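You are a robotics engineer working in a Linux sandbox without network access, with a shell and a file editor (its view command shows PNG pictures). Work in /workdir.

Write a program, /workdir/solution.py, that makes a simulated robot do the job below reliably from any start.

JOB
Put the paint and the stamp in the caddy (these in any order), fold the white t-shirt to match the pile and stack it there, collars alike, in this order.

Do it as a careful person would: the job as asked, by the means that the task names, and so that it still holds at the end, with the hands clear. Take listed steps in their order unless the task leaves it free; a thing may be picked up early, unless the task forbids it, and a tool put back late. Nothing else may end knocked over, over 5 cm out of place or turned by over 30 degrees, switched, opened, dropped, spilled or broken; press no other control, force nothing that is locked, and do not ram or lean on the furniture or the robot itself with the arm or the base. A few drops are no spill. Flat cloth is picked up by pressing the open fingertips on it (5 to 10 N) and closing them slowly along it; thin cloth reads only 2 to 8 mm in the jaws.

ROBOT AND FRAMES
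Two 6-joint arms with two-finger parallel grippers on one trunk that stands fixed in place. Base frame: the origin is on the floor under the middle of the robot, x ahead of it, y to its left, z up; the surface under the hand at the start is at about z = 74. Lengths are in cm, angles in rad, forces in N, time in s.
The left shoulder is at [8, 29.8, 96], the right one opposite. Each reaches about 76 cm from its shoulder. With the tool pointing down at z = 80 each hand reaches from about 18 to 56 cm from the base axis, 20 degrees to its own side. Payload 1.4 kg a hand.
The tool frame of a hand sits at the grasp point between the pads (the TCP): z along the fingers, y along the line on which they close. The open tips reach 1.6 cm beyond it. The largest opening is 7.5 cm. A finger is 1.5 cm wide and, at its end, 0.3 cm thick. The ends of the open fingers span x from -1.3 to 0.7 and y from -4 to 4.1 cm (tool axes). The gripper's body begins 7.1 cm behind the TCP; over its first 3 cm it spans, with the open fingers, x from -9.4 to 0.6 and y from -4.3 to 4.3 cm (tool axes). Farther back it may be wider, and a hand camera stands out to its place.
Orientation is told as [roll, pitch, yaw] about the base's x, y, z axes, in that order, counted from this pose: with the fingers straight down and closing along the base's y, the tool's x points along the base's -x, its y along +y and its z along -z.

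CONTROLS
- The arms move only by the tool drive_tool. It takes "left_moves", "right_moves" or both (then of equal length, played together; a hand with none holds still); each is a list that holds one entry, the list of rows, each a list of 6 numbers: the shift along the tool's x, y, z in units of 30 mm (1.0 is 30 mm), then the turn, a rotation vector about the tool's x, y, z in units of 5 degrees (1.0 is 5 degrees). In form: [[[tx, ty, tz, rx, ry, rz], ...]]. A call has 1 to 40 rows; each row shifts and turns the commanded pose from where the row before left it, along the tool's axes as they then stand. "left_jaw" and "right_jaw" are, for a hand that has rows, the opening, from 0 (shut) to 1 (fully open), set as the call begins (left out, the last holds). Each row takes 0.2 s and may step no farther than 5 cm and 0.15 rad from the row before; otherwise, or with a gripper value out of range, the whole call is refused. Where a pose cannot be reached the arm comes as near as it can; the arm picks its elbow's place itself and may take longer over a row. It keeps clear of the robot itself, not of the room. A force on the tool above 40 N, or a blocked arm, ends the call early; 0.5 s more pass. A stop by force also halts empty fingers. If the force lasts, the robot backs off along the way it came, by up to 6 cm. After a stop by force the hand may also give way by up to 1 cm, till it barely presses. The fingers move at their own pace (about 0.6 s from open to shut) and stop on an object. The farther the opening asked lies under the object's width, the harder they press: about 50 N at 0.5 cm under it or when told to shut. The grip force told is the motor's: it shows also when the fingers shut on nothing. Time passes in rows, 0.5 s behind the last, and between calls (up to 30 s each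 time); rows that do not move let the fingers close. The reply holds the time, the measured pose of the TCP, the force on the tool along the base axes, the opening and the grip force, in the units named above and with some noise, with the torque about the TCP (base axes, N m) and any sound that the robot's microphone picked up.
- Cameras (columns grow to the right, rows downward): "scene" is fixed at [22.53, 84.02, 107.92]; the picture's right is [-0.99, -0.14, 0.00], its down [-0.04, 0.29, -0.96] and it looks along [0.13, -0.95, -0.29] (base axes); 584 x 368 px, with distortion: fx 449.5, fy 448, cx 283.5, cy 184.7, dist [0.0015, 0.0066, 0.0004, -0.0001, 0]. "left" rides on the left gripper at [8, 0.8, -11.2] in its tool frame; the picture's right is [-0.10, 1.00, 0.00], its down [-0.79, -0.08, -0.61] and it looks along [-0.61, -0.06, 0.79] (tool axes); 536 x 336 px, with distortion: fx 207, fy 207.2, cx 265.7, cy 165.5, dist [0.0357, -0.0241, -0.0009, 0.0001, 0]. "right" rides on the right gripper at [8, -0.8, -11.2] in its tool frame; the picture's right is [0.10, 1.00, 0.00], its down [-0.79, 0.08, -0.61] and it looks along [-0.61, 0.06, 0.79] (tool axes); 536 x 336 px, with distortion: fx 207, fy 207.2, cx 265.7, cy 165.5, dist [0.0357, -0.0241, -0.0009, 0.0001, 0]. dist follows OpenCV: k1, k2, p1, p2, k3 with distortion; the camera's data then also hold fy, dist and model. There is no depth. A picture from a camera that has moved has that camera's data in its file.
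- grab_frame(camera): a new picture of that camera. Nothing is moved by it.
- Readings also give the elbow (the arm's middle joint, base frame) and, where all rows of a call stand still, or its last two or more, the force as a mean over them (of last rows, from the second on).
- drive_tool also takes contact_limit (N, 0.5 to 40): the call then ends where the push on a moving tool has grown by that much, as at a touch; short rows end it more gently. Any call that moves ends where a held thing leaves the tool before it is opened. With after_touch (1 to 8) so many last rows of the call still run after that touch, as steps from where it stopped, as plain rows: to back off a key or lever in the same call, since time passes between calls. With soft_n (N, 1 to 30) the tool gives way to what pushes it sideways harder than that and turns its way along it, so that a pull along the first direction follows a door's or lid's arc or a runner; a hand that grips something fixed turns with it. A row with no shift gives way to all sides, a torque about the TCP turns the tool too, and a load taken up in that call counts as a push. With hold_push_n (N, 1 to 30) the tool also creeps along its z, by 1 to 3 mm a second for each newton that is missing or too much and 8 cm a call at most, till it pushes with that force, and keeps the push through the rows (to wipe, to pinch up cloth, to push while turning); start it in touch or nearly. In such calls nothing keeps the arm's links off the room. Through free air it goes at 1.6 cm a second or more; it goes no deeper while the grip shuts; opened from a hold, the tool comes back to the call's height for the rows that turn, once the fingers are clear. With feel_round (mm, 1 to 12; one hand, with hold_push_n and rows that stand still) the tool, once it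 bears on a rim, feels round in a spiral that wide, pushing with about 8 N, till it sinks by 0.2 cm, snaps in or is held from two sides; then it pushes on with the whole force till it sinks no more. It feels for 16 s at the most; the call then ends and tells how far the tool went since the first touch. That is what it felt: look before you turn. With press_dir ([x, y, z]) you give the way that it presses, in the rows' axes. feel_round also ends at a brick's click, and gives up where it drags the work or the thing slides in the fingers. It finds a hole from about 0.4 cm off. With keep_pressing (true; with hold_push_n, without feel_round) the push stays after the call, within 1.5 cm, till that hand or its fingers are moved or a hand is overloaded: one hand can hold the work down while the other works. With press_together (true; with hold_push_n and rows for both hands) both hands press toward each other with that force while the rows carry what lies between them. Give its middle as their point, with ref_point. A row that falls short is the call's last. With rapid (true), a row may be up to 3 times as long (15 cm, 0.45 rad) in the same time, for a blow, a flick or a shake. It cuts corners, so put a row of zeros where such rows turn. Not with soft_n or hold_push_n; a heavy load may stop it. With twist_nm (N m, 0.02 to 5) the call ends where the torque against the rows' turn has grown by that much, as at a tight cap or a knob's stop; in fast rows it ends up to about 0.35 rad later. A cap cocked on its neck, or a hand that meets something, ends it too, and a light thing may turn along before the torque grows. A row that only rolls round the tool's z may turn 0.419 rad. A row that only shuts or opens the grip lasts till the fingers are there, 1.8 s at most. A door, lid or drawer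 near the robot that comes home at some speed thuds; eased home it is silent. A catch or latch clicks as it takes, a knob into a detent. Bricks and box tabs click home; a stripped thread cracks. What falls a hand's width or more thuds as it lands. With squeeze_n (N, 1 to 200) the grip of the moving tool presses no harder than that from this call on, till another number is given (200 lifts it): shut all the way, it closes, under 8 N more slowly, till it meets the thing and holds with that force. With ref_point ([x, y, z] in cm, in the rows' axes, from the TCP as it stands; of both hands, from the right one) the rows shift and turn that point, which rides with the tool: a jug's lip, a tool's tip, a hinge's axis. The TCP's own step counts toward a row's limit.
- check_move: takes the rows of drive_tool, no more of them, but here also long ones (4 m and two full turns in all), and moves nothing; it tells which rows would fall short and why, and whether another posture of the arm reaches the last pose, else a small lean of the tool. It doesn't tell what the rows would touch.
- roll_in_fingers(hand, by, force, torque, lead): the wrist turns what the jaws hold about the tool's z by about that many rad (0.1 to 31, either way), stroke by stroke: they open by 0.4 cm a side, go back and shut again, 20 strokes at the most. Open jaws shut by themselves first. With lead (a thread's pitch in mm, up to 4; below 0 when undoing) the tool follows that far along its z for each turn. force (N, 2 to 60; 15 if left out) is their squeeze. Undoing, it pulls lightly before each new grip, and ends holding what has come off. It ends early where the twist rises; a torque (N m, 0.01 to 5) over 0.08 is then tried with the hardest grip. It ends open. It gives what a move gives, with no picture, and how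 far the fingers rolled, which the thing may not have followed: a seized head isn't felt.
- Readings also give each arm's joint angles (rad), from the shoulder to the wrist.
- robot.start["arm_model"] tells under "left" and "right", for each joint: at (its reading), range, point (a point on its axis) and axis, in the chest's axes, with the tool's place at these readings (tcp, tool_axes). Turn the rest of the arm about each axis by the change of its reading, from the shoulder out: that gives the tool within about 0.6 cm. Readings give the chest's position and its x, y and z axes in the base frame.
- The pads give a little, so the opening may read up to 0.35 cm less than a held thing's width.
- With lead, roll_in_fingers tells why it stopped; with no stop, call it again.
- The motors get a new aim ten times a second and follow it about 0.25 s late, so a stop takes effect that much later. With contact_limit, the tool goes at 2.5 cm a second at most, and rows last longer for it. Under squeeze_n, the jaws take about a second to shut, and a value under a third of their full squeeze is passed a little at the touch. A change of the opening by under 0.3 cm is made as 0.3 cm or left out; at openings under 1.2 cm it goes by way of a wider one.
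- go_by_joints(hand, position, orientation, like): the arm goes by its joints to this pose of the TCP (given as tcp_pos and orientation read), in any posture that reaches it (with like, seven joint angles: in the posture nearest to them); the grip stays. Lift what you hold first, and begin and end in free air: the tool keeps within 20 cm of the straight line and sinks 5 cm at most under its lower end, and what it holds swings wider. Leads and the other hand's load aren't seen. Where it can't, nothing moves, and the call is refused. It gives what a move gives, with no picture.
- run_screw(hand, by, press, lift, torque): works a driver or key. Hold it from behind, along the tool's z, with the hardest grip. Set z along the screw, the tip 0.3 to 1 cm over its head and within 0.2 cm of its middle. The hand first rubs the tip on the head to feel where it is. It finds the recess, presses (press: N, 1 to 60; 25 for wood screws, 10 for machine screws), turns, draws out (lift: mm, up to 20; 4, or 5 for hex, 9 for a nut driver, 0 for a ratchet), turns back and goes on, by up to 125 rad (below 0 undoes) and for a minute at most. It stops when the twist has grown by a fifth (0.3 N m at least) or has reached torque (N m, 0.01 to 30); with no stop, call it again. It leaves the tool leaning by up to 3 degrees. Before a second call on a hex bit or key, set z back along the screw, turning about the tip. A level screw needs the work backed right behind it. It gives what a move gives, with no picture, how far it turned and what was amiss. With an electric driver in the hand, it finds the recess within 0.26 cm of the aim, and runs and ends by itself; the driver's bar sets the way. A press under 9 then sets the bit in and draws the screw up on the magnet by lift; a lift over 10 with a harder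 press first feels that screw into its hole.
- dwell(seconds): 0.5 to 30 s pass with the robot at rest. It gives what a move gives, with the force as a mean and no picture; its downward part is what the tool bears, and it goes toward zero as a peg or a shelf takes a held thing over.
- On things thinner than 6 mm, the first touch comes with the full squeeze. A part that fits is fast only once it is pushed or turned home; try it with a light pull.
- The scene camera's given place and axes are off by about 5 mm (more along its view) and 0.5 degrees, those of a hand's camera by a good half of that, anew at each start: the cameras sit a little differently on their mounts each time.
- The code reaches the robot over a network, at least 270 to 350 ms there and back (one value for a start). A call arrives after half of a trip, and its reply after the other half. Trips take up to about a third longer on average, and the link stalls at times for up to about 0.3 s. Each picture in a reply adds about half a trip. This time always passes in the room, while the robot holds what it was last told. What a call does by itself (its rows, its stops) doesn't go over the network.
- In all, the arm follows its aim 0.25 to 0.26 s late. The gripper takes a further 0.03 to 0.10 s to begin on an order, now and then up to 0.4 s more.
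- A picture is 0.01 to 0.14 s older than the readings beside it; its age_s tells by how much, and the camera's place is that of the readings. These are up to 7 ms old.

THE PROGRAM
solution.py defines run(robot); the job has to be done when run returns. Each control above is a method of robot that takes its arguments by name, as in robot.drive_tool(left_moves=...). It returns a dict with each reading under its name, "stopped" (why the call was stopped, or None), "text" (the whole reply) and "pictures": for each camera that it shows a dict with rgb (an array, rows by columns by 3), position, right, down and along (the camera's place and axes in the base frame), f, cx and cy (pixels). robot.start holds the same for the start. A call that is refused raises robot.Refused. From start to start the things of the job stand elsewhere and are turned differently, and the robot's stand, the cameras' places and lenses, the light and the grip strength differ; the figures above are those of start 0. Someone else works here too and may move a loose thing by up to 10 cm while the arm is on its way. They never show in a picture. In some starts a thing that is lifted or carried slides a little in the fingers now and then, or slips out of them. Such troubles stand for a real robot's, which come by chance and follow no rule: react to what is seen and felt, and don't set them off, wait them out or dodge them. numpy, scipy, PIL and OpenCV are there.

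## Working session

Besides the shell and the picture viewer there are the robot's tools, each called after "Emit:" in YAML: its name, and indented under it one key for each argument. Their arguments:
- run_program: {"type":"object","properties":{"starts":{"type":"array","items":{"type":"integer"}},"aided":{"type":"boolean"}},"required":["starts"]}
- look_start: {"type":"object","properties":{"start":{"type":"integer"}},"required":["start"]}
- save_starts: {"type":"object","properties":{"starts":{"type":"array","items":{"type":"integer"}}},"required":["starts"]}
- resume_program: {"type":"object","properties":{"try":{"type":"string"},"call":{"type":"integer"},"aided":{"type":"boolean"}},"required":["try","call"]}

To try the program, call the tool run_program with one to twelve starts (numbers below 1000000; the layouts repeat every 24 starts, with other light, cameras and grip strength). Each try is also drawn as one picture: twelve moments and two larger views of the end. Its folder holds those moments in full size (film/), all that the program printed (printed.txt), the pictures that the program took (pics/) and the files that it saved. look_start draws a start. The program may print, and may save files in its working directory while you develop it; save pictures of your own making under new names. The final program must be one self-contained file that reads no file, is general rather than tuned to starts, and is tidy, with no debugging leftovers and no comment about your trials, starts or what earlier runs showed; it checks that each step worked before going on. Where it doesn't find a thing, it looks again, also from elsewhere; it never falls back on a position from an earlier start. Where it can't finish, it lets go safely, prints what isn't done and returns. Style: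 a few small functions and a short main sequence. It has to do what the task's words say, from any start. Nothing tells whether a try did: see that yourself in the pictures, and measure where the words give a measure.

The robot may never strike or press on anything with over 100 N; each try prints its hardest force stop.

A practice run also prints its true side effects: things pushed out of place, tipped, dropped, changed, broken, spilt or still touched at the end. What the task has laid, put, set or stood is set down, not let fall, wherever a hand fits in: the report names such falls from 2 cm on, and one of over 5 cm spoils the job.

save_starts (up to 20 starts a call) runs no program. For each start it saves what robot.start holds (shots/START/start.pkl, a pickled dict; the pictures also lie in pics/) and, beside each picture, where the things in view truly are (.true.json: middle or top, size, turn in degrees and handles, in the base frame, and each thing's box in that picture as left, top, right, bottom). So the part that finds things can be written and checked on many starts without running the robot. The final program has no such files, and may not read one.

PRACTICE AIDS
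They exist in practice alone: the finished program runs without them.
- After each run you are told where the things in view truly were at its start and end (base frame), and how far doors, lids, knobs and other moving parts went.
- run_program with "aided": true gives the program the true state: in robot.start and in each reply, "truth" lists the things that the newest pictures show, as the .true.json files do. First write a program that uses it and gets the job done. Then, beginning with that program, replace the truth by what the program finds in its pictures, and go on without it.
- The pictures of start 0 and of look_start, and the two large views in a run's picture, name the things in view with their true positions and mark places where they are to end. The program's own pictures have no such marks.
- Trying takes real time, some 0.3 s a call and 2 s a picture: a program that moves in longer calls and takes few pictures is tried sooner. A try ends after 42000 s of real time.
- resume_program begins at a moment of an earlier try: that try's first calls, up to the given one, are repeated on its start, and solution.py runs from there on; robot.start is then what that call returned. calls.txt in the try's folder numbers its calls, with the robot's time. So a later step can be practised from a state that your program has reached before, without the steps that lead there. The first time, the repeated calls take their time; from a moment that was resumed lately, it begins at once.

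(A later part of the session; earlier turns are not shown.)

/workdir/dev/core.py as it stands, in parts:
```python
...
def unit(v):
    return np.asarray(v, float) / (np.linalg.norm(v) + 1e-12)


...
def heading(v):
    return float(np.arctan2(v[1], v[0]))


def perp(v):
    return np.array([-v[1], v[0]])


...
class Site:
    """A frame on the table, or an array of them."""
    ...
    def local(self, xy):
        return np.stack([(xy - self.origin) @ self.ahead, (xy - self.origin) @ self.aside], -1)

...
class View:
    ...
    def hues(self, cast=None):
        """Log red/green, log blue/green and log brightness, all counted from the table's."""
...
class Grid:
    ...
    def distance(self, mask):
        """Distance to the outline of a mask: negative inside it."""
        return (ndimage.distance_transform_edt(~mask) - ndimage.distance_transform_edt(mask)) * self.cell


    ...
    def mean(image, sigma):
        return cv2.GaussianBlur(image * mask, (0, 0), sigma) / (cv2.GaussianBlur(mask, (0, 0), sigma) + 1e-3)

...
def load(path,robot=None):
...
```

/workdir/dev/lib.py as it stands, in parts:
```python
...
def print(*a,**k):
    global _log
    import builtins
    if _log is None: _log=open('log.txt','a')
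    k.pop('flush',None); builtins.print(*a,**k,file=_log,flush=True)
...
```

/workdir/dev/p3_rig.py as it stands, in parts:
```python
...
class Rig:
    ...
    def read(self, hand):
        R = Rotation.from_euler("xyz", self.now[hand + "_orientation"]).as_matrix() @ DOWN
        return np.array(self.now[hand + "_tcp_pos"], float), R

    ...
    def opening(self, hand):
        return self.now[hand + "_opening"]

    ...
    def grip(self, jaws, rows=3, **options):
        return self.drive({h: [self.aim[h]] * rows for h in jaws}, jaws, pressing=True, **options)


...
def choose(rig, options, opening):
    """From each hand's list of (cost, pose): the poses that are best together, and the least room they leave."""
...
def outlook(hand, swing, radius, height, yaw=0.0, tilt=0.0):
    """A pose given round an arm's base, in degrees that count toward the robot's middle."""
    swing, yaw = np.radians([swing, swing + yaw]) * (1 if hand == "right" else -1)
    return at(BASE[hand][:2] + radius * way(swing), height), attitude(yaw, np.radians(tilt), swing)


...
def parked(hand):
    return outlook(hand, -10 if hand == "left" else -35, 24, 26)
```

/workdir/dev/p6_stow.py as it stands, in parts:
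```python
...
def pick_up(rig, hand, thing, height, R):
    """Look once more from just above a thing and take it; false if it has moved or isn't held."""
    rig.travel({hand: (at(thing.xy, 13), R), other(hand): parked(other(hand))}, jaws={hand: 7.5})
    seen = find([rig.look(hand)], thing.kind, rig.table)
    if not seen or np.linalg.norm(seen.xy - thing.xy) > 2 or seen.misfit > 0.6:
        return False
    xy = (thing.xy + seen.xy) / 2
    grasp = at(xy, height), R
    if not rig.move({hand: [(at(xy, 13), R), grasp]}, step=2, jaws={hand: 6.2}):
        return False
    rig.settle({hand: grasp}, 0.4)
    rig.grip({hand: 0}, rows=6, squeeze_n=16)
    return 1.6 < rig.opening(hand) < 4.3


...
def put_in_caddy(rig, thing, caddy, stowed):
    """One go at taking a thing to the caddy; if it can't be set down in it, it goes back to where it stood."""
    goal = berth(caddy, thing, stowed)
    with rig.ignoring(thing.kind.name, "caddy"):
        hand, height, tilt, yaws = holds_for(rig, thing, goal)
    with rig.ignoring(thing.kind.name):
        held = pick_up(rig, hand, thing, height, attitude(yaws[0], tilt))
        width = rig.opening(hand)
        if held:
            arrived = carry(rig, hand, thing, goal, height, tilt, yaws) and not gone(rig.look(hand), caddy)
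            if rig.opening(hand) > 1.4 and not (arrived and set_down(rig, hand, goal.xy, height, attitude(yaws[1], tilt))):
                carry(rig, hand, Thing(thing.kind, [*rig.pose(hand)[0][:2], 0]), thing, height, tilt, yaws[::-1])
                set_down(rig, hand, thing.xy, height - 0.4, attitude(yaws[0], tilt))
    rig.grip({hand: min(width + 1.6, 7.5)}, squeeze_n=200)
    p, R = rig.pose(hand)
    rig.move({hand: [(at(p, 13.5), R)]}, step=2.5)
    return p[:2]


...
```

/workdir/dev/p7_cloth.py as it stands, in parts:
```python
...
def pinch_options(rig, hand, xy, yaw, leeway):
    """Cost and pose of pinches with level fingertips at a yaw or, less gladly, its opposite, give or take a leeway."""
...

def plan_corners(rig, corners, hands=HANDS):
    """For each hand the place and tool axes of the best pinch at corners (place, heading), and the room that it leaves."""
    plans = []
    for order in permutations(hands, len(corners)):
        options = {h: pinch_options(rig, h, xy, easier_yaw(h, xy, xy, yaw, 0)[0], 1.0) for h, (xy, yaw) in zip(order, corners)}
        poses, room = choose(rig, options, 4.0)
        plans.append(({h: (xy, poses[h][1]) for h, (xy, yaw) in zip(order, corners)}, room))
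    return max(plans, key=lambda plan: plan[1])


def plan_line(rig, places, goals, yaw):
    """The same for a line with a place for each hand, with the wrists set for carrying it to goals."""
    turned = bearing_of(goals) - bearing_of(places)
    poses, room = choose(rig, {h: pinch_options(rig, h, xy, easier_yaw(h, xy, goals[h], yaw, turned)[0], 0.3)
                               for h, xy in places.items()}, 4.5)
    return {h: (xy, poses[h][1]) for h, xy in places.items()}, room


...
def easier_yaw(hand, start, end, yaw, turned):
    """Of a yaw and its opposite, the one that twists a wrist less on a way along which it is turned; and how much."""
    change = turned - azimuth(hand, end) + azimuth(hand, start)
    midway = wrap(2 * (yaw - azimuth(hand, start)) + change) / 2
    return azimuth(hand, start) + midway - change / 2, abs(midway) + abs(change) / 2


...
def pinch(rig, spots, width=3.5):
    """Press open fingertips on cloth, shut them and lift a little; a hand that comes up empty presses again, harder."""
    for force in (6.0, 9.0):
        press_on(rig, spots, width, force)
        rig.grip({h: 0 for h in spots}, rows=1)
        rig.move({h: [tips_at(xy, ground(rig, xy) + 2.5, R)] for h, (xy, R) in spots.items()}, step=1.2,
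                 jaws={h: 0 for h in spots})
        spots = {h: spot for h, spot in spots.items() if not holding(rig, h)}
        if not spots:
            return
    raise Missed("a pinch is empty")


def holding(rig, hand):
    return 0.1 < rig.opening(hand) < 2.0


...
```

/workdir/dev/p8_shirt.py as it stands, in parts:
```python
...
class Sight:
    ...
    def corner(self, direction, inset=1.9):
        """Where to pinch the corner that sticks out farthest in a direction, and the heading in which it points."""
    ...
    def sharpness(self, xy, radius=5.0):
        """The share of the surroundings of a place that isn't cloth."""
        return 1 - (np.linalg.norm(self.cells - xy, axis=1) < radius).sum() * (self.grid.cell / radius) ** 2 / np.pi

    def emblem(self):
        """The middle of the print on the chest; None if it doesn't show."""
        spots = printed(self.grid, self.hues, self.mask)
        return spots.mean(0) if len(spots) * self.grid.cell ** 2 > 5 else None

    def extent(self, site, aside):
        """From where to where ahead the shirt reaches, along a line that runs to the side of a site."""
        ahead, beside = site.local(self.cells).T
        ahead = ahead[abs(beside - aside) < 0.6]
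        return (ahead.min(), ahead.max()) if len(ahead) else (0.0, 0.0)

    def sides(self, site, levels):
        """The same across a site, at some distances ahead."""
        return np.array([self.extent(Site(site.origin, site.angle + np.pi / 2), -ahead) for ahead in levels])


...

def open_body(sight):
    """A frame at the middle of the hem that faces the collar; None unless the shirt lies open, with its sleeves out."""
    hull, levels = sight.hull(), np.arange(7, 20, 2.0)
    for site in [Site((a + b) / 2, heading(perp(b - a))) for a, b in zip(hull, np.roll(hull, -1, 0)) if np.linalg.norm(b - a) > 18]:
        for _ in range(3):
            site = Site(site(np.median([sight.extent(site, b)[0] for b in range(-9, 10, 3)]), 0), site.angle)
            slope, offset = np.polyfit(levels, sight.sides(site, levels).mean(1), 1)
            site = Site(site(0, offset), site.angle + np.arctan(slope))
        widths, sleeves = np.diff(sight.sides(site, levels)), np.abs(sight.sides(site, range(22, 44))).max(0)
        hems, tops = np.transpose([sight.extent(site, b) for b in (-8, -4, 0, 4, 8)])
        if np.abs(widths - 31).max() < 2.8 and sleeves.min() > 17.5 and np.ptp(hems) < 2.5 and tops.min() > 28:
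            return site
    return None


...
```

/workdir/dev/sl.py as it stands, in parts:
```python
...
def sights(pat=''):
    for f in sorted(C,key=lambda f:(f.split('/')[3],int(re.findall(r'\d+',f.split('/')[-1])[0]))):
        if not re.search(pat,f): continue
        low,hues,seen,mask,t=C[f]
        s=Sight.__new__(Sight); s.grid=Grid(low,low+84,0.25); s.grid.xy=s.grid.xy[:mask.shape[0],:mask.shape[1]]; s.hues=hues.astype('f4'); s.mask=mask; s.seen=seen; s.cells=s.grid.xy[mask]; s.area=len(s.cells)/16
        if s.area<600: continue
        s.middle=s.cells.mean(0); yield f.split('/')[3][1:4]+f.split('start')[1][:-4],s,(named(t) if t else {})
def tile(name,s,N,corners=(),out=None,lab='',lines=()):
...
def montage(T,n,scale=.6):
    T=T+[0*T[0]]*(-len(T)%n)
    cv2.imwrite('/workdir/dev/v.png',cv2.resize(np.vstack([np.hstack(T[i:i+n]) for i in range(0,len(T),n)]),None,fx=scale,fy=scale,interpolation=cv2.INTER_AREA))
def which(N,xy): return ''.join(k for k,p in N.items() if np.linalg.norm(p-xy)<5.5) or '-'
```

View /workdir/dev/v.png

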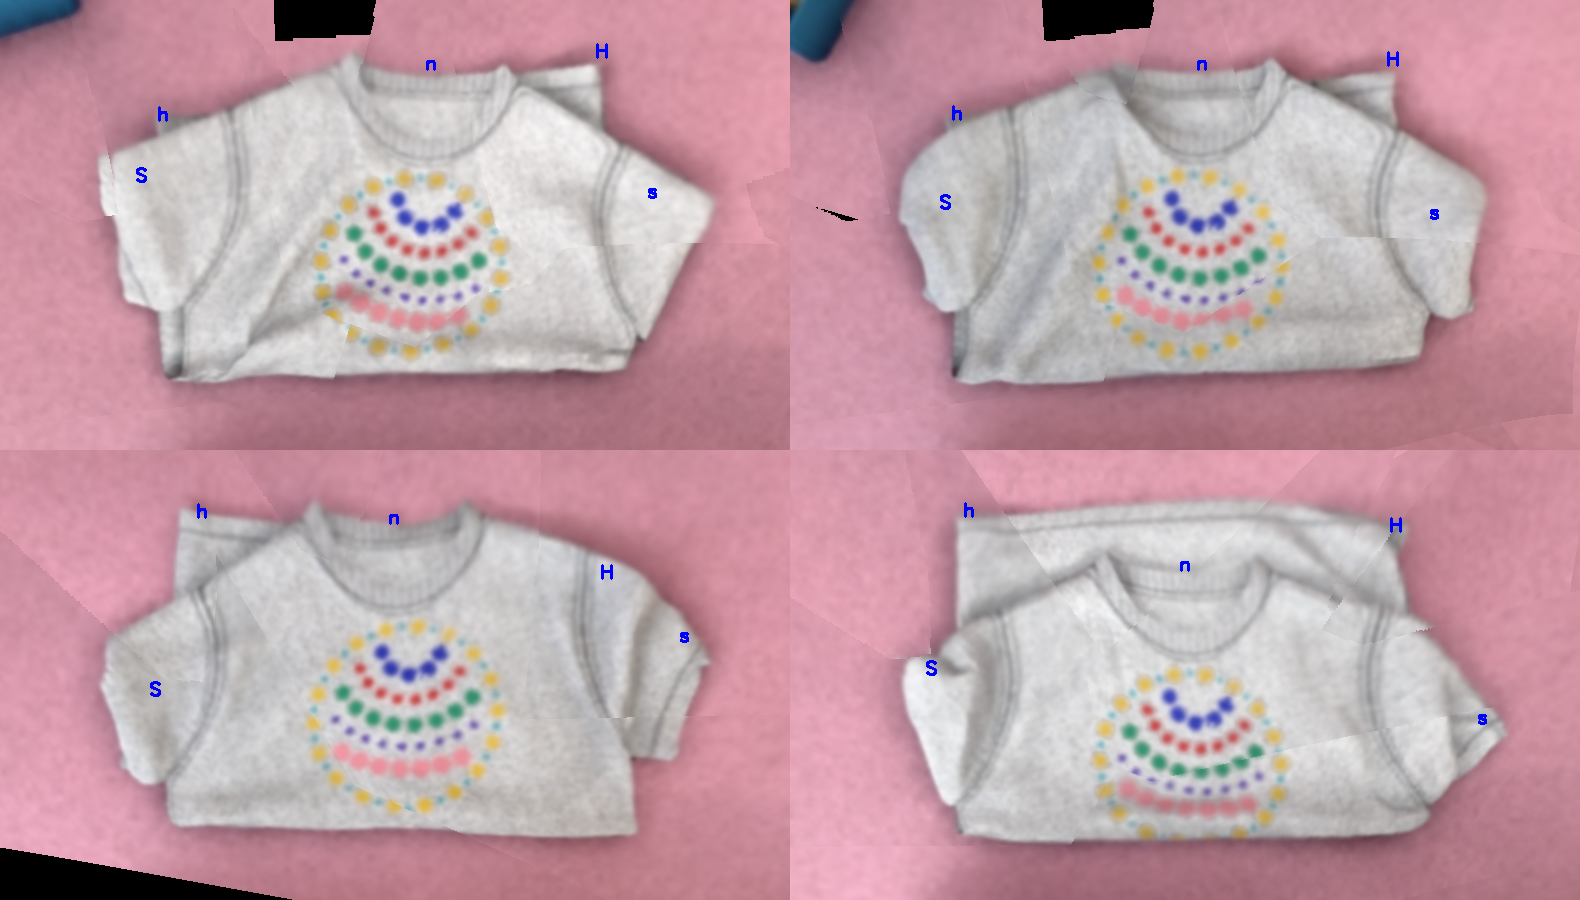

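```bash
cd /workdir/runs; grep -h "^TRUTH k\|^TRUTH h" 035_start{48,52,57,61,65}/log.txt | cut -c1-200; ls 035_start57; cd ../dev; cat > t34.py <<'E'
from core import *
import glob
T=[]
for f in ['035_start57/k374','035_start61/k360','035_start61/k547','035_start52/k327']:
    rig,views,t=load('/workdir/runs/'+f+'.pkl')
    row=[cv2.resize(v.lens['rgb'][:,:,::-1],None,fx=1.0,fy=1.0) for v in views[:1]]
    d=f.split('/'); n=int(d[1][1:]); s=[g for g in glob.glob('/workdir/runs/'+d[0]+'/s*.png') if abs(int(g.split('/')[-1][1:-4])-n)<3][0]
    im=cv2.imread(s); im=cv2.resize(im[130:298,90:358],None,fx=2,fy=2,interpolation=cv2.INTER_CUBIC)
    T.append(np.vstack([row[0],im]))
cv2.imwrite('v.png',np.hstack(T))
E
python3 t34.py
```

```text
TRUTH h210 [[64.2, 38.1, 74.6], [50.0, 15.7, 74.2], [32.2, 13.5, 74.2], [52.9, 42.3, 79.1]] [51.3, 28.8, 74.6] 0.54 79.5 area 708.3125 {}
TRUTH h328 [[62.0, 37.1, 74.2], [45.4, 16.2, 74.9], [39.3, 17.5, 77.2], [55.3, 47.4, 74.3]] [49.9, 25.8, 74.6] 0.52 77.4 area 758.4375 {}
TRUTH k356 [[41.3, -22.8, 78.2], [32.9, -19.0, 78.4], [41.9, -14.1, 79.6], [42.0, -17.2, 78.2]] [51.6, -14.3, 78.3] 0.24 84.4 area 284.75 {}
TRUTH h299 [[46.0, 35.7, 74.2], [44.9, 5.9, 75.6], [31.5, -0.3, 74.2], [34.9, 38.4, 74.1]] [42.2, 20.6, 74.6] 0.55 78.2 area 809.125 {}
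TRUTH k327 [[50.3, -12.4, 78.3], [53.4, -10.7, 78.3], [41.1, -12.8, 80.8], [42.4, -15.0, 78.2]] [53.0, -10.3, 79.3] 0.26 83.3 area 344.0 {}
TRUTH h241 [[45.8, 16.9, 75.3], [63.3, 20.8, 75.3], [65.0, 11.5, 74.1], [43.9, 10.1, 76.1]] [46.9, 21.0, 76.0] 0.34 77.7 area 499.6875 {}
TRUTH h344 [[43.8, 38.9, 74.2], [48.2, 8.2, 74.7], [38.4, 4.6, 74.1], [39.5, 40.4, 74.1]] [47.4, 20.1, 74.4] 0.51 77.3 area 752.0625 {}
TRUTH k374 [[38.6, -16.2, 78.3], [43.7, -18.9, 78.3], [35.7, -14.4, 79.0], [34.7, -15.0, 78.2]] [46.8, -18.5, 78.6] 0.28 83.0 area 393.5625 {}
TRUTH h332 [[34.1, 25.0, 74.2], [63.6, 22.8, 74.2], [62.5, 13.1, 76.8], [30.6, 16.2, 75.7]] [49.0, 20.2, 74.6] 0.53 77.2 area 795.9375 {}
TRUTH k360 [[45.4, -15.3, 78.3], [46.0, -14.3, 78.6], [34.3, -15.7, 79.4], [33.8, -15.8, 78.2]] [46.1, -15.8, 79.1] 0.26 83.9 area 350.5625 {}
TRUTH h517 [[43.5, 38.5, 75.1], [47.3, 8.1, 74.2], [36.6, 5.1, 74.1], [37.3, 39.4, 74.1]] [47.0, 21.4, 74.5] 0.5 77.1 area 740.4375 {}
TRUTH k547 [[29.2, -16.1, 78.3], [29.5, -14.5, 78.8], [34.6, -13.4, 79.0], [36.0, -17.2, 78.3]] [47.8, -17.7, 78.3] 0.28 83.4 area 399.875 {}
TRUTH h318 [[48.1, 33.9, 74.2], [43.8, 5.6, 74.2], [39.4, 0.1, 74.1], [35.6, 37.2, 74.1]] [47.7, 20.5, 74.4] 0.51 78.1 area 780.3125 {}
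TRUTH k350 [[38.6, -21.6, 78.3], [31.3, -19.0, 75.8], [43.5, -10.0, 78.7], [39.4, -16.6, 78.2]] [51.3, -10.8, 78.3] 0.3 83.8 area 413.875 {}
calls.txt
film
film.png
h241.pkl
h241.png
h344.pkl
h344.png
k374.pkl
k374.png
log.txt
o127.pkl
o127.png
o201.pkl
o201.png
o227.pkl
o227.png
o251.pkl
o251.png
o300.pkl
o300.png
o326.pkl
o326.png
pics
printed.txt
s361.png
s374.png
solution.py
stowed.pkl
v
```

View /workdir/dev/v.png

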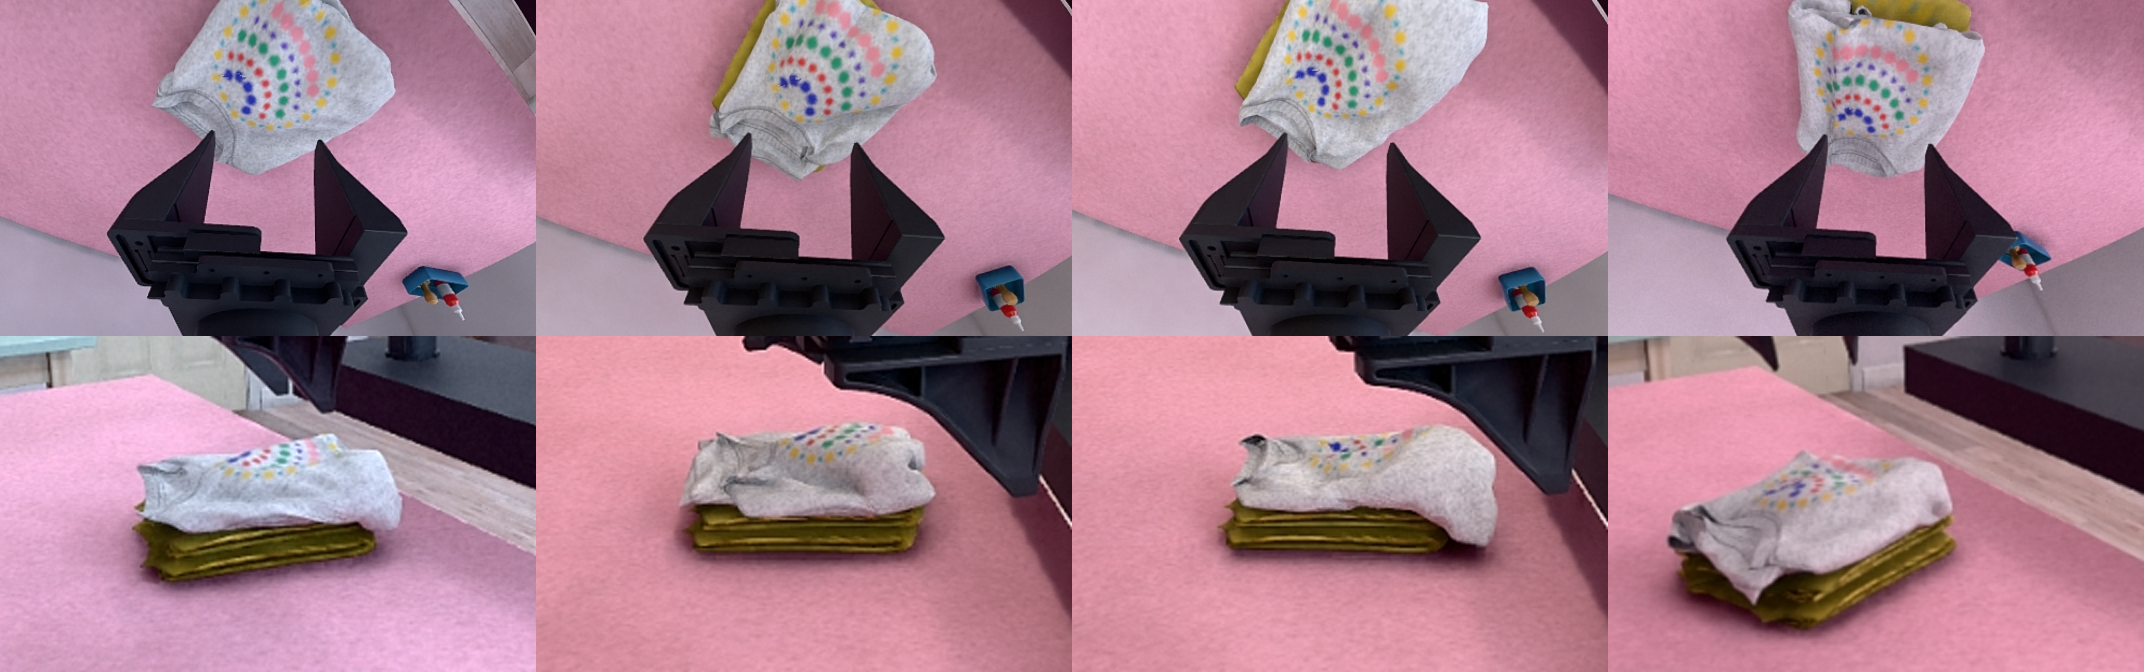

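```bash
cd /workdir/dev; mkdir -p old/v035 && cp p?_*.py old/v035/ && python3 - <<'E'
import re
def sub(f,a,b,n=1):
    s=open(f).read(); assert s.count(a)>=1,(f,a[:60]); open(f,'w').write(s.replace(a,b) if n==0 else s.replace(a,b,n))
def cut(f,start,end,new):
    s=open(f).read(); i=s.index(start); j=s.index(end,i) if end else len(s); open(f,'w').write(s[:i]+new+s[j:])
sub('p3_rig.py','outlook(hand, -10 if hand == "left" else -35, 24, 26)','outlook(hand, -35, 24, 26)')
sub('p6_stow.py','return 1.6 < rig.opening(hand) < 4.3','return 1.0 < rig.opening(hand) < 4.3')
sub('p6_stow.py','if rig.opening(hand) > 1.4 and','if rig.opening(hand) > 1.0 and')
cut('p7_cloth.py','def plan_corners','def plan_line','''def plan_corners(rig, corners):
    """For each hand's corner (place, heading) the place and tool axes of the best pinch; and the room that they leave."""
    poses, room = choose(rig, {h: pinch_options(rig, h, xy, easier_yaw(h, xy, xy, yaw, 0)[0], 1.0)
                               for h, (xy, yaw) in corners.items()}, 4.0)
    return {h: (xy, poses[h][1]) for h, (xy, yaw) in corners.items()}, room


''')
sub('p7_cloth.py','return 0.1 < rig.opening(hand) < 2.0','return 0.05 < rig.opening(hand) < 2.0')
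sub('p7_cloth.py','''        rig.grip({h: 0 for h in spots}, rows=1)
''','''        rig.grip({h: 0 for h in spots}, rows=1, **squeeze())
''')
cut('p8_shirt.py','def open_body',None,'''def body_of(sight):
    """The likeliest frame at the middle of the hem that faces the collar, and its flaw: under 1 if the shirt lies open."""
    hull, levels, found = sight.hull(), np.arange(7, 20, 2.0), [(None, np.inf)]
    for site in [Site((a + b) / 2, heading(perp(b - a))) for a, b in zip(hull, np.roll(hull, -1, 0)) if np.linalg.norm(b - a) > 16]:
        for _ in range(3):
            site = Site(site(np.median([sight.extent(site, b)[0] for b in range(-9, 10, 3)]), 0), site.angle)
            slope, offset = np.polyfit(levels, sight.sides(site, levels).mean(1), 1)
            site = Site(site(0, offset), site.angle + np.arctan(slope))
        widths, sleeves = np.diff(sight.sides(site, levels)), np.abs(sight.sides(site, range(22, 44))).max(0)
        hems, tops = np.transpose([sight.extent(site, b) for b in (-8, -4, 0, 4, 8)])
        found.append((site, max(np.abs(widths - 31).max() / 2.5, np.ptp(hems) / 2.5, (31.5 - tops.min()) / 2.5, (20 - sleeves.min()) / 3)))
    return min(found, key=lambda option: option[1])


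def triangle_corners(sight):
    """The two corners that may be the sleeves of a shirt which lies folded once, the left one first as seen from the hem."""
    hull = sight.hull()
    a, b = max(zip(hull, np.roll(hull, -1, 0)), key=lambda side: np.linalg.norm(side[1] - side[0]))
    base = Site((a + b) / 2, heading(perp(b - a)))
    ends = {side: sight.corner(unit(side * base.aside + 0.25 * base.ahead)) for side in (1, -1)}
    hem = max(ends, key=lambda side: sight.sharpness(ends[side][0], 14))
    apex, sleeve = sight.corner(unit(base.ahead + 0.6 * hem * base.aside)), ends[-hem]
    if np.linalg.norm(b - a) < 34 or base.local(apex[0])[0] < 14 or np.linalg.norm(apex[0] - sleeve[0]) < 20:
        return []
    return [sleeve, apex][::hem]
''')
E
cat >> x1_util.py <<'E'

def squeeze(): return {'squeeze_n':45} if 'start' in _os.getcwd() and int(_os.getcwd().split('start')[-1])%2 else {}
E
./build.sh; cat > t35.py <<'E'
from sl import *
import collections
cnt=collections.Counter(); bad=[]
def chir(N,a,b,s):
    # true if a is on the left seen from the hem toward the sleeves
    return None
for name,s,N in sights():
    if not N: continue
    body,flaw=body_of(s); face=s.emblem() is not None
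    if flaw<1.25 or s.area>1150:
        c=[s.corner(unit(k*body.aside+0.2*body.ahead)) for k in(1,-1)]; kind='body%d'%(flaw<1)
    else:
        c=triangle_corners(s); kind='tri'
    w=' '.join(which(N,p[0]) for p in c)
    cnt[kind,face,w]+=1
    if kind!='tri' and w not in('s S','S s') or kind=='tri' and w not in('s S','S s','h S','S h','H s','s H'): bad.append(tile(name,s,N,c,np.zeros(2),f'{kind} {flaw:.1f} {w}'))
for k in sorted(cnt): print(k,cnt[k])
montage(bad,12,.6)
E
python3 t35.py
```

```text
('body0', False, 's S') 2
('body0', True, 'S s') 4
('body1', False, 'S s') 4
('body1', False, 's S') 10
('body1', True, 'S -') 2
('body1', True, 'S s') 21
('tri', False, '') 1
('tri', False, '- H') 1
('tri', False, '- hs') 1
('tri', False, 'H n') 3
('tri', False, 'HS s') 1
('tri', False, 'S -') 3
('tri', False, 'S hs') 4
('tri', False, 'S s') 15
('tri', False, 'Sn h') 1
('tri', False, 'Sn hs') 7
('tri', False, 'Sn s') 2
('tri', False, 'h -') 1
('tri', False, 'n H') 1
('tri', False, 's H') 3
('tri', False, 's HS') 3
('tri', False, 's S') 3
('tri', True, '') 7
('tri', True, '- S') 2
('tri', True, '- h') 1
('tri', True, 'H n') 3
('tri', True, 'H s') 1
('tri', True, 'S -') 2
('tri', True, 'S h') 2
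('tri', True, 'Sn h') 1
('tri', True, 'h S') 1
('tri', True, 'n S') 2
('tri', True, 'n h') 6
('tri', True, 's H') 4
('tri', True, 's S') 17
('tri', True, 's n') 1
('tri', True, 'sn S') 2
```

View /workdir/dev/v.png

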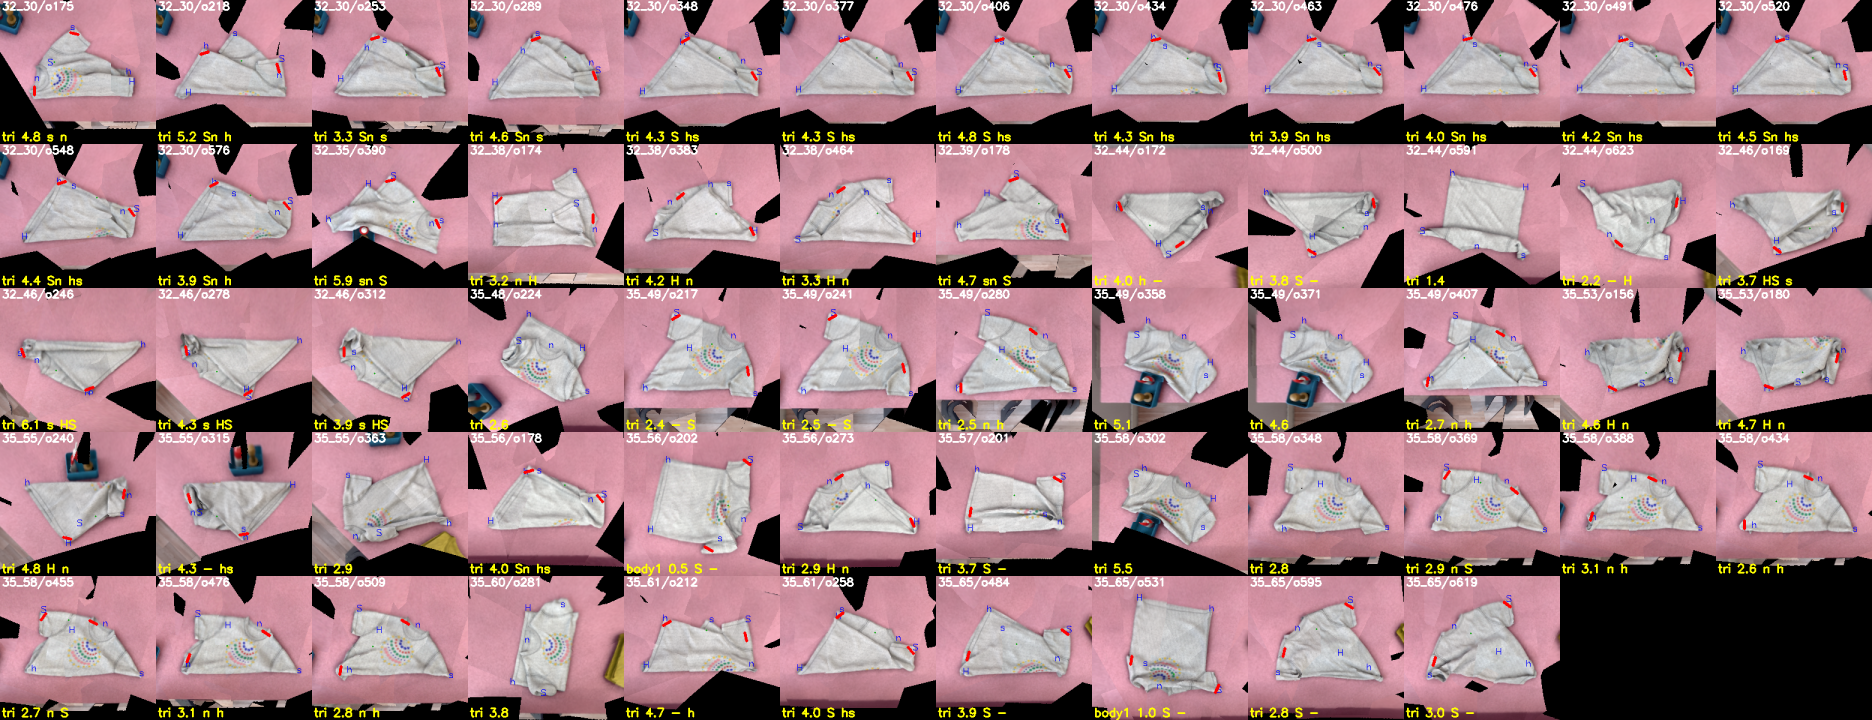

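```bash
cd /workdir/dev; cat > t36.py <<'E'
from sl import *
F=[];names=[]
for name,s,N in sights():
    if not N: continue
    body,flaw=body_of(s)
    if flaw<1.5 or s.area>1150: continue
    hull=s.hull(); a,b=max(zip(hull,np.roll(hull,-1,0)),key=lambda p:np.linalg.norm(p[1]-p[0])); base=Site((a+b)/2,heading(perp(b-a)))
    if np.linalg.norm(b-a)<34: continue
    L=base.local(s.cells); mid=(L[:,1].max()+L[:,1].min())/2
    ends={k:s.corner(unit(k*base.aside+0.25*base.ahead)) for k in(1,-1)}
    hem=np.sign(base.local(N['h']+N['H']-N['n']-(N['s']+N['S'])/2+base.origin)[1])
    top=s.corner(base.ahead)[0]
    e=s.emblem()
    tops={k:s.corner(unit(base.ahead+0.6*k*base.aside))[0] for k in(1,-1)}
    # darkness of seams and folds
    g=s.grid; inner=g.distance(s.mask)<-0.75; l=s.hues[...,2]; fine=np.abs(cv2.GaussianBlur(l,(0,0),1)-cv2.GaussianBlur(l,(0,0),3))*inner
    tex=(fine[s.mask]**2@(L[:,1]-L[:,1].mean()))/(fine[s.mask]**2).sum()
    d=lambda f:f(hem)-f(-hem)
    f=[100*d(lambda k:s.sharpness(ends[k][0],14)),100*d(lambda k:s.sharpness(ends[k][0],8)),hem*(base.local(top)[1]-mid),hem*(L[:,1].mean()-mid),0 if e is None else -hem*(base.local(e)[1]-mid),-hem*tex,
       d(lambda k:s.sharpness(tops[k],5))*100,d(lambda k:base.local(tops[k])[0]),-d(lambda k:base.local(ends[k][0])[0])]
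    F.append(f); names.append(name)
F=np.array(F); print(len(F),(F<0).sum(0)); print(F.mean(0),F.std(0)); pickle.dump((F,names),open('/tmp/F.pkl','wb'))
for n,f in zip(names,F): print(n,np.round(f,1))
E
python3 t36.py
```

```text
95 [17 21  8 67  2 16 11  3 30]
[ 6.41  8.77  7.58 -0.43  2.67  3.19  8.44  5.04  2.99] [ 9.31 14.66  5.77  1.07  3.44  3.48  6.36  3.46  7.19]
32_26/o152 [ 7.2 13.4  7.1 -0.4  0.   2.9 -2.5  9.5 11.1]
32_26/o184 [ 6.  11.7 11.5 -0.7  0.   8.3  0.2  4.8 18.1]
32_26/o217 [  5.    3.4 -13.3  -1.9   7.7   3.9   7.7   0.2  -0.6]
32_26/o250 [ 7.1  9.8 10.  -0.5  6.6  4.9  8.   2.8  2.9]
32_30/o175 [ 0.7 -8.1 -2.8 -1.4  6.4 -1.5 10.8  0.8 -3.5]
32_30/o218 [19.7 22.4 -1.4 -1.5  0.   2.1  1.8  4.  10.2]
32_30/o253 [ 9.2 12.   7.6  0.4  0.   5.5  8.  11.2  9.4]
32_30/o289 [11.7 15.6  2.2 -1.1  0.   2.   6.4  2.1  6.2]
32_30/o319 [ 2.4  3.5  4.3  0.1  0.   0.9 14.2  4.7  1.9]
32_30/o348 [12.4 21.3  5.6 -1.1  0.   4.5 11.6  6.3  8.1]
32_30/o377 [12.4 21.4  4.7 -1.1  0.   7.2  9.4  7.6  6.9]
32_30/o406 [ 5.2  8.8  5.8 -0.   0.   0.   6.4 13.3  5.6]
32_30/o434 [10.1 20.7  6.1 -0.3  0.   2.8 15.1  8.4  5.4]
32_30/o463 [12.5 19.1  5.1 -1.   0.   4.5  3.1 12.1  8.1]
32_30/o476 [12.5 20.   5.3 -0.9  0.   3.9 14.6  8.6  7.7]
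32_30/o491 [12.1 18.5  5.8 -0.7  0.   3.2  2.1 11.4  8.3]
32_30/o520 [12.5 22.3  4.9 -1.1  0.   5.1  4.1 11.4  6.7]
32_30/o548 [ 3.1  1.8  6.2  0.3  0.   5.   0.9 13.4  6.9]
32_30/o576 [ 1.  -2.1  7.8  0.2  9.2  0.4 -6.9  9.   9. ]
32_35/o390 [15.4 11.8  1.  -1.7  7.1 -4.7  1.3 12.9  7.9]
32_35/o439 [ 5.7  7.4 10.2 -1.   3.6 -1.   9.5  3.6 -0. ]
32_38/o174 [ 10.7  11.1 -10.4  -0.3   0.    1.7  -1.5 -11.   -7. ]
32_38/o224 [ 7.3 14.9 12.2 -0.3  0.   4.5 14.9  3.5  2.5]
32_38/o255 [ 4.8  2.4  9.9 -0.8  9.   4.2 13.4  5.3 -2.5]
32_38/o290 [ 1.2 -2.5 12.9  0.6  0.   1.7 14.2  3.8 -3. ]
32_38/o323 [ 9.8 14.5 11.1 -0.2  7.1  5.5 10.6  3.8  1.9]
32_38/o353 [ 3.2  3.5  8.7  0.2  0.   3.6 11.7  4.8  0.6]
32_38/o383 [ -2.7 -11.1   9.5   0.5   0.    0.5  10.6   4.   -2.7]
32_38/o427 [ 2.9  3.3  9.8  0.   0.   1.5 11.5  3.2  0.2]
32_38/o464 [-1.5 -7.4  9.7  0.3  0.   4.9 11.9  3.3 -2.1]
32_38/o489 [ 2.6  2.5 10.  -0.6  0.   1.7  8.   4.8 -2.1]
32_39/o178 [ 3.7  1.8 -1.3 -1.   7.3  0.8 22.3  1.9 -0.8]
32_39/o227 [ 2.8  5.  10.7 -0.3  4.  -5.4 12.2  5.4 -0.9]
32_44/o172 [-1.1 -4.4  1.5 -0.1  0.   6.1 22.5  3.2 -1.5]
32_44/o234 [11.2 13.7  6.1 -1.8  0.  -1.3  5.3  3.6  1.5]
32_44/o264 [18.1 28.3  8.5 -1.8  0.  -0.4  9.6  3.3  5.5]
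32_44/o284 [10.6 16.3  6.4 -1.7  6.8  6.1 12.9  7.2  0.8]
32_44/o316 [11.9 14.7  3.4 -1.7  0.   2.7 16.6  8.5  4.9]
32_44/o349 [ 8.7 14.6 10.8 -0.6  0.   7.  11.5  3.   3.5]
32_44/o369 [ 2.7  1.7 10.   0.1  3.5 -2.4 11.8  6.3 -3.1]
32_44/o402 [ 6.9 12.6 11.3 -0.1  0.   0.7 12.   3.3  3.6]
32_44/o437 [ 6.6  9.4  8.4 -1.5  0.   0.5 14.5  6.2 -1.2]
32_44/o470 [ 8.7 16.  11.1 -0.4  0.   1.4  9.1  3.6  3.6]
32_44/o500 [12.4 16.7  4.1 -1.9  0.   4.5 16.5  7.1  3.8]
32_44/o623 [-26.6 -42.   12.7   3.1   0.   -3.7  12.1   5.4  -7. ]
32_46/o169 [15.5 23.9  4.6 -2.2  0.   5.6 15.3  5.8  3. ]
32_46/o193 [11.  16.5  9.5 -1.2  0.   8.3 14.5  4.9  2.5]
32_46/o215 [ 1.4  0.8 10.1  0.1  5.3  7.8 11.5  6.2 -0.6]
32_46/o246 [ 5.4  8.2  4.  -0.5  0.   6.9  7.4  7.   5. ]
32_46/o278 [14.9 27.2  4.1 -1.8  0.  10.  10.3  6.9  5.5]
32_46/o312 [21.8 32.   5.  -2.5  0.   8.7  8.8  5.6  8.8]
35_48/o261 [ 3.2  5.5 11.8  0.1  0.   4.3 10.3  3.5  1.8]
35_49/o193 [ 1.9  4.8 11.9  0.1  2.9 -0.2 10.6  4.7 -0.1]
35_49/o217 [24.2 32.  10.3 -1.   3.8  0.4 11.   4.6  8.6]
35_49/o241 [26.1 31.7  9.6 -1.3  4.3  1.3  9.9  4.8  9.9]
35_49/o280 [-2.2 -4.5 11.9  0.6  3.2  4.1 11.7  5.1 -0.3]
35_49/o305 [ 4.7  8.  11.8 -0.1  3.5  5.1 11.2  4.3  1.9]
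35_49/o407 [-2.2 -8.6 10.5  0.4  5.8  3.6 15.2  5.9 -2.9]
35_52/o210 [15.9 17.8  7.3 -1.   8.4  1.7 -8.8  5.2 13.1]
35_53/o156 [11.9 19.9 10.6 -1.1  9.9  8.3 -0.9  1.3  4. ]
35_53/o180 [10.6 19.9  8.8 -1.3 10.7  8.4 -4.1  3.5  0.6]
35_53/o211 [ 14.1  15.3   6.7  -0.5   0.    7.3 -10.2   6.5  11.7]
35_53/o303 [10.5 17.1  9.7 -0.9  0.   9.   9.2  4.9  1.6]
35_55/o240 [ 9.2 21.5  5.7 -0.2  0.   7.5  4.1  9.   6.2]
35_55/o315 [13.5 21.9  1.8 -1.4  0.  11.   1.8  5.9  3.2]
35_55/o337 [-12.1 -28.6  -9.3   2.3   7.6  -0.3   5.8  -4.3  -7.3]
35_55/o395 [11.8 17.5 11.8 -1.   4.2  8.2 12.3  7.4  3.3]
35_56/o178 [ 4.6  0.2  6.8 -0.   0.   6.7 -2.6 11.3  9.1]
35_56/o273 [-0.8 -9.5  9.9 -0.3  7.6  4.1  9.3  4.7 -3.7]
35_57/o201 [-14.7 -21.2  14.   -0.1   7.4   6.2   0.5   3.4  11. ]
35_57/o300 [10.5 16.6  9.8 -0.8  3.7  0.3  8.8  2.2  3.9]
35_58/o167 [ 5.   5.9  9.1 -0.5  4.9  2.1 14.2  5.  -0.9]
35_58/o251 [3.3 6.9 6.6 0.3 3.1 1.8 9.6 2.9 1.9]
35_58/o348 [-10.8 -13.   15.2   1.8  -0.3  -0.3   9.5   2.2 -22.4]
35_58/o369 [-13.  -16.8  16.2   2.6  -0.2   1.1  10.    6.6 -21.3]
35_58/o388 [-11.2 -17.1  14.7   2.    0.1  -1.9   8.4   2.3  -4.4]
35_58/o434 [-1.  -2.3 14.5  1.2  0.8  2.5 13.8  2.6 -0.4]
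35_58/o455 [-12.7 -16.9  14.9   2.3   0.5   0.7  14.2   2.3 -22.1]
35_58/o476 [-16.5 -25.1  15.3   2.2   0.7  -4.4  10.    6.2  -5. ]
35_58/o509 [-1.7 -5.  12.5  0.7  2.2 -2.7  9.9  3.6 -2.2]
35_60/o220 [ 0.  -5.3 11.4  0.1  5.  -1.2 15.5  4.6 -1.1]
35_60/o315 [ 3.5  3.7  9.7 -0.4  0.   2.1  9.1  5.4  0.1]
35_61/o170 [12.7 18.4 12.1 -1.2  8.7  7.3  6.   2.2 16.5]
35_61/o191 [11.3 17.5 12.9 -1.1  8.4  4.8  0.3  0.7 16.5]
35_61/o212 [ 22.   33.4 -17.7  -1.3   8.5   2.   -0.3  -0.3  12.8]
35_61/o258 [11.6 20.   5.6 -1.1  0.   4.2 11.1  7.7  7.6]
35_61/o474 [ 7.8 14.3 10.7 -0.7  4.5  1.7  9.3  3.4  1.2]
35_65/o178 [16.1 23.4 -0.1 -1.2  8.9  6.4  2.5  2.5 14.7]
35_65/o201 [16.6 25.7 10.6 -1.4  9.6  3.4 -1.2  3.3 16. ]
35_65/o220 [18.3 29.   9.6 -1.8  9.5  2.8 -2.6  3.3 15.5]
35_65/o281 [13.  23.3  9.2 -1.2  5.8  4.3 10.   4.2  4.4]
35_65/o484 [-10.3 -18.5  10.    0.2   6.4   0.7   1.6   8.1   9.3]
35_65/o595 [25.4 33.3  7.7 -1.3  0.  -0.6 18.2  5.8  9.8]
35_65/o619 [ 9.4 19.7  8.5 -0.3  0.   6.7 13.7  6.7  1.9]
35_65/o643 [ 0.4  2.2 10.9  0.4  0.   9.  16.6  5.2  1.3]
```

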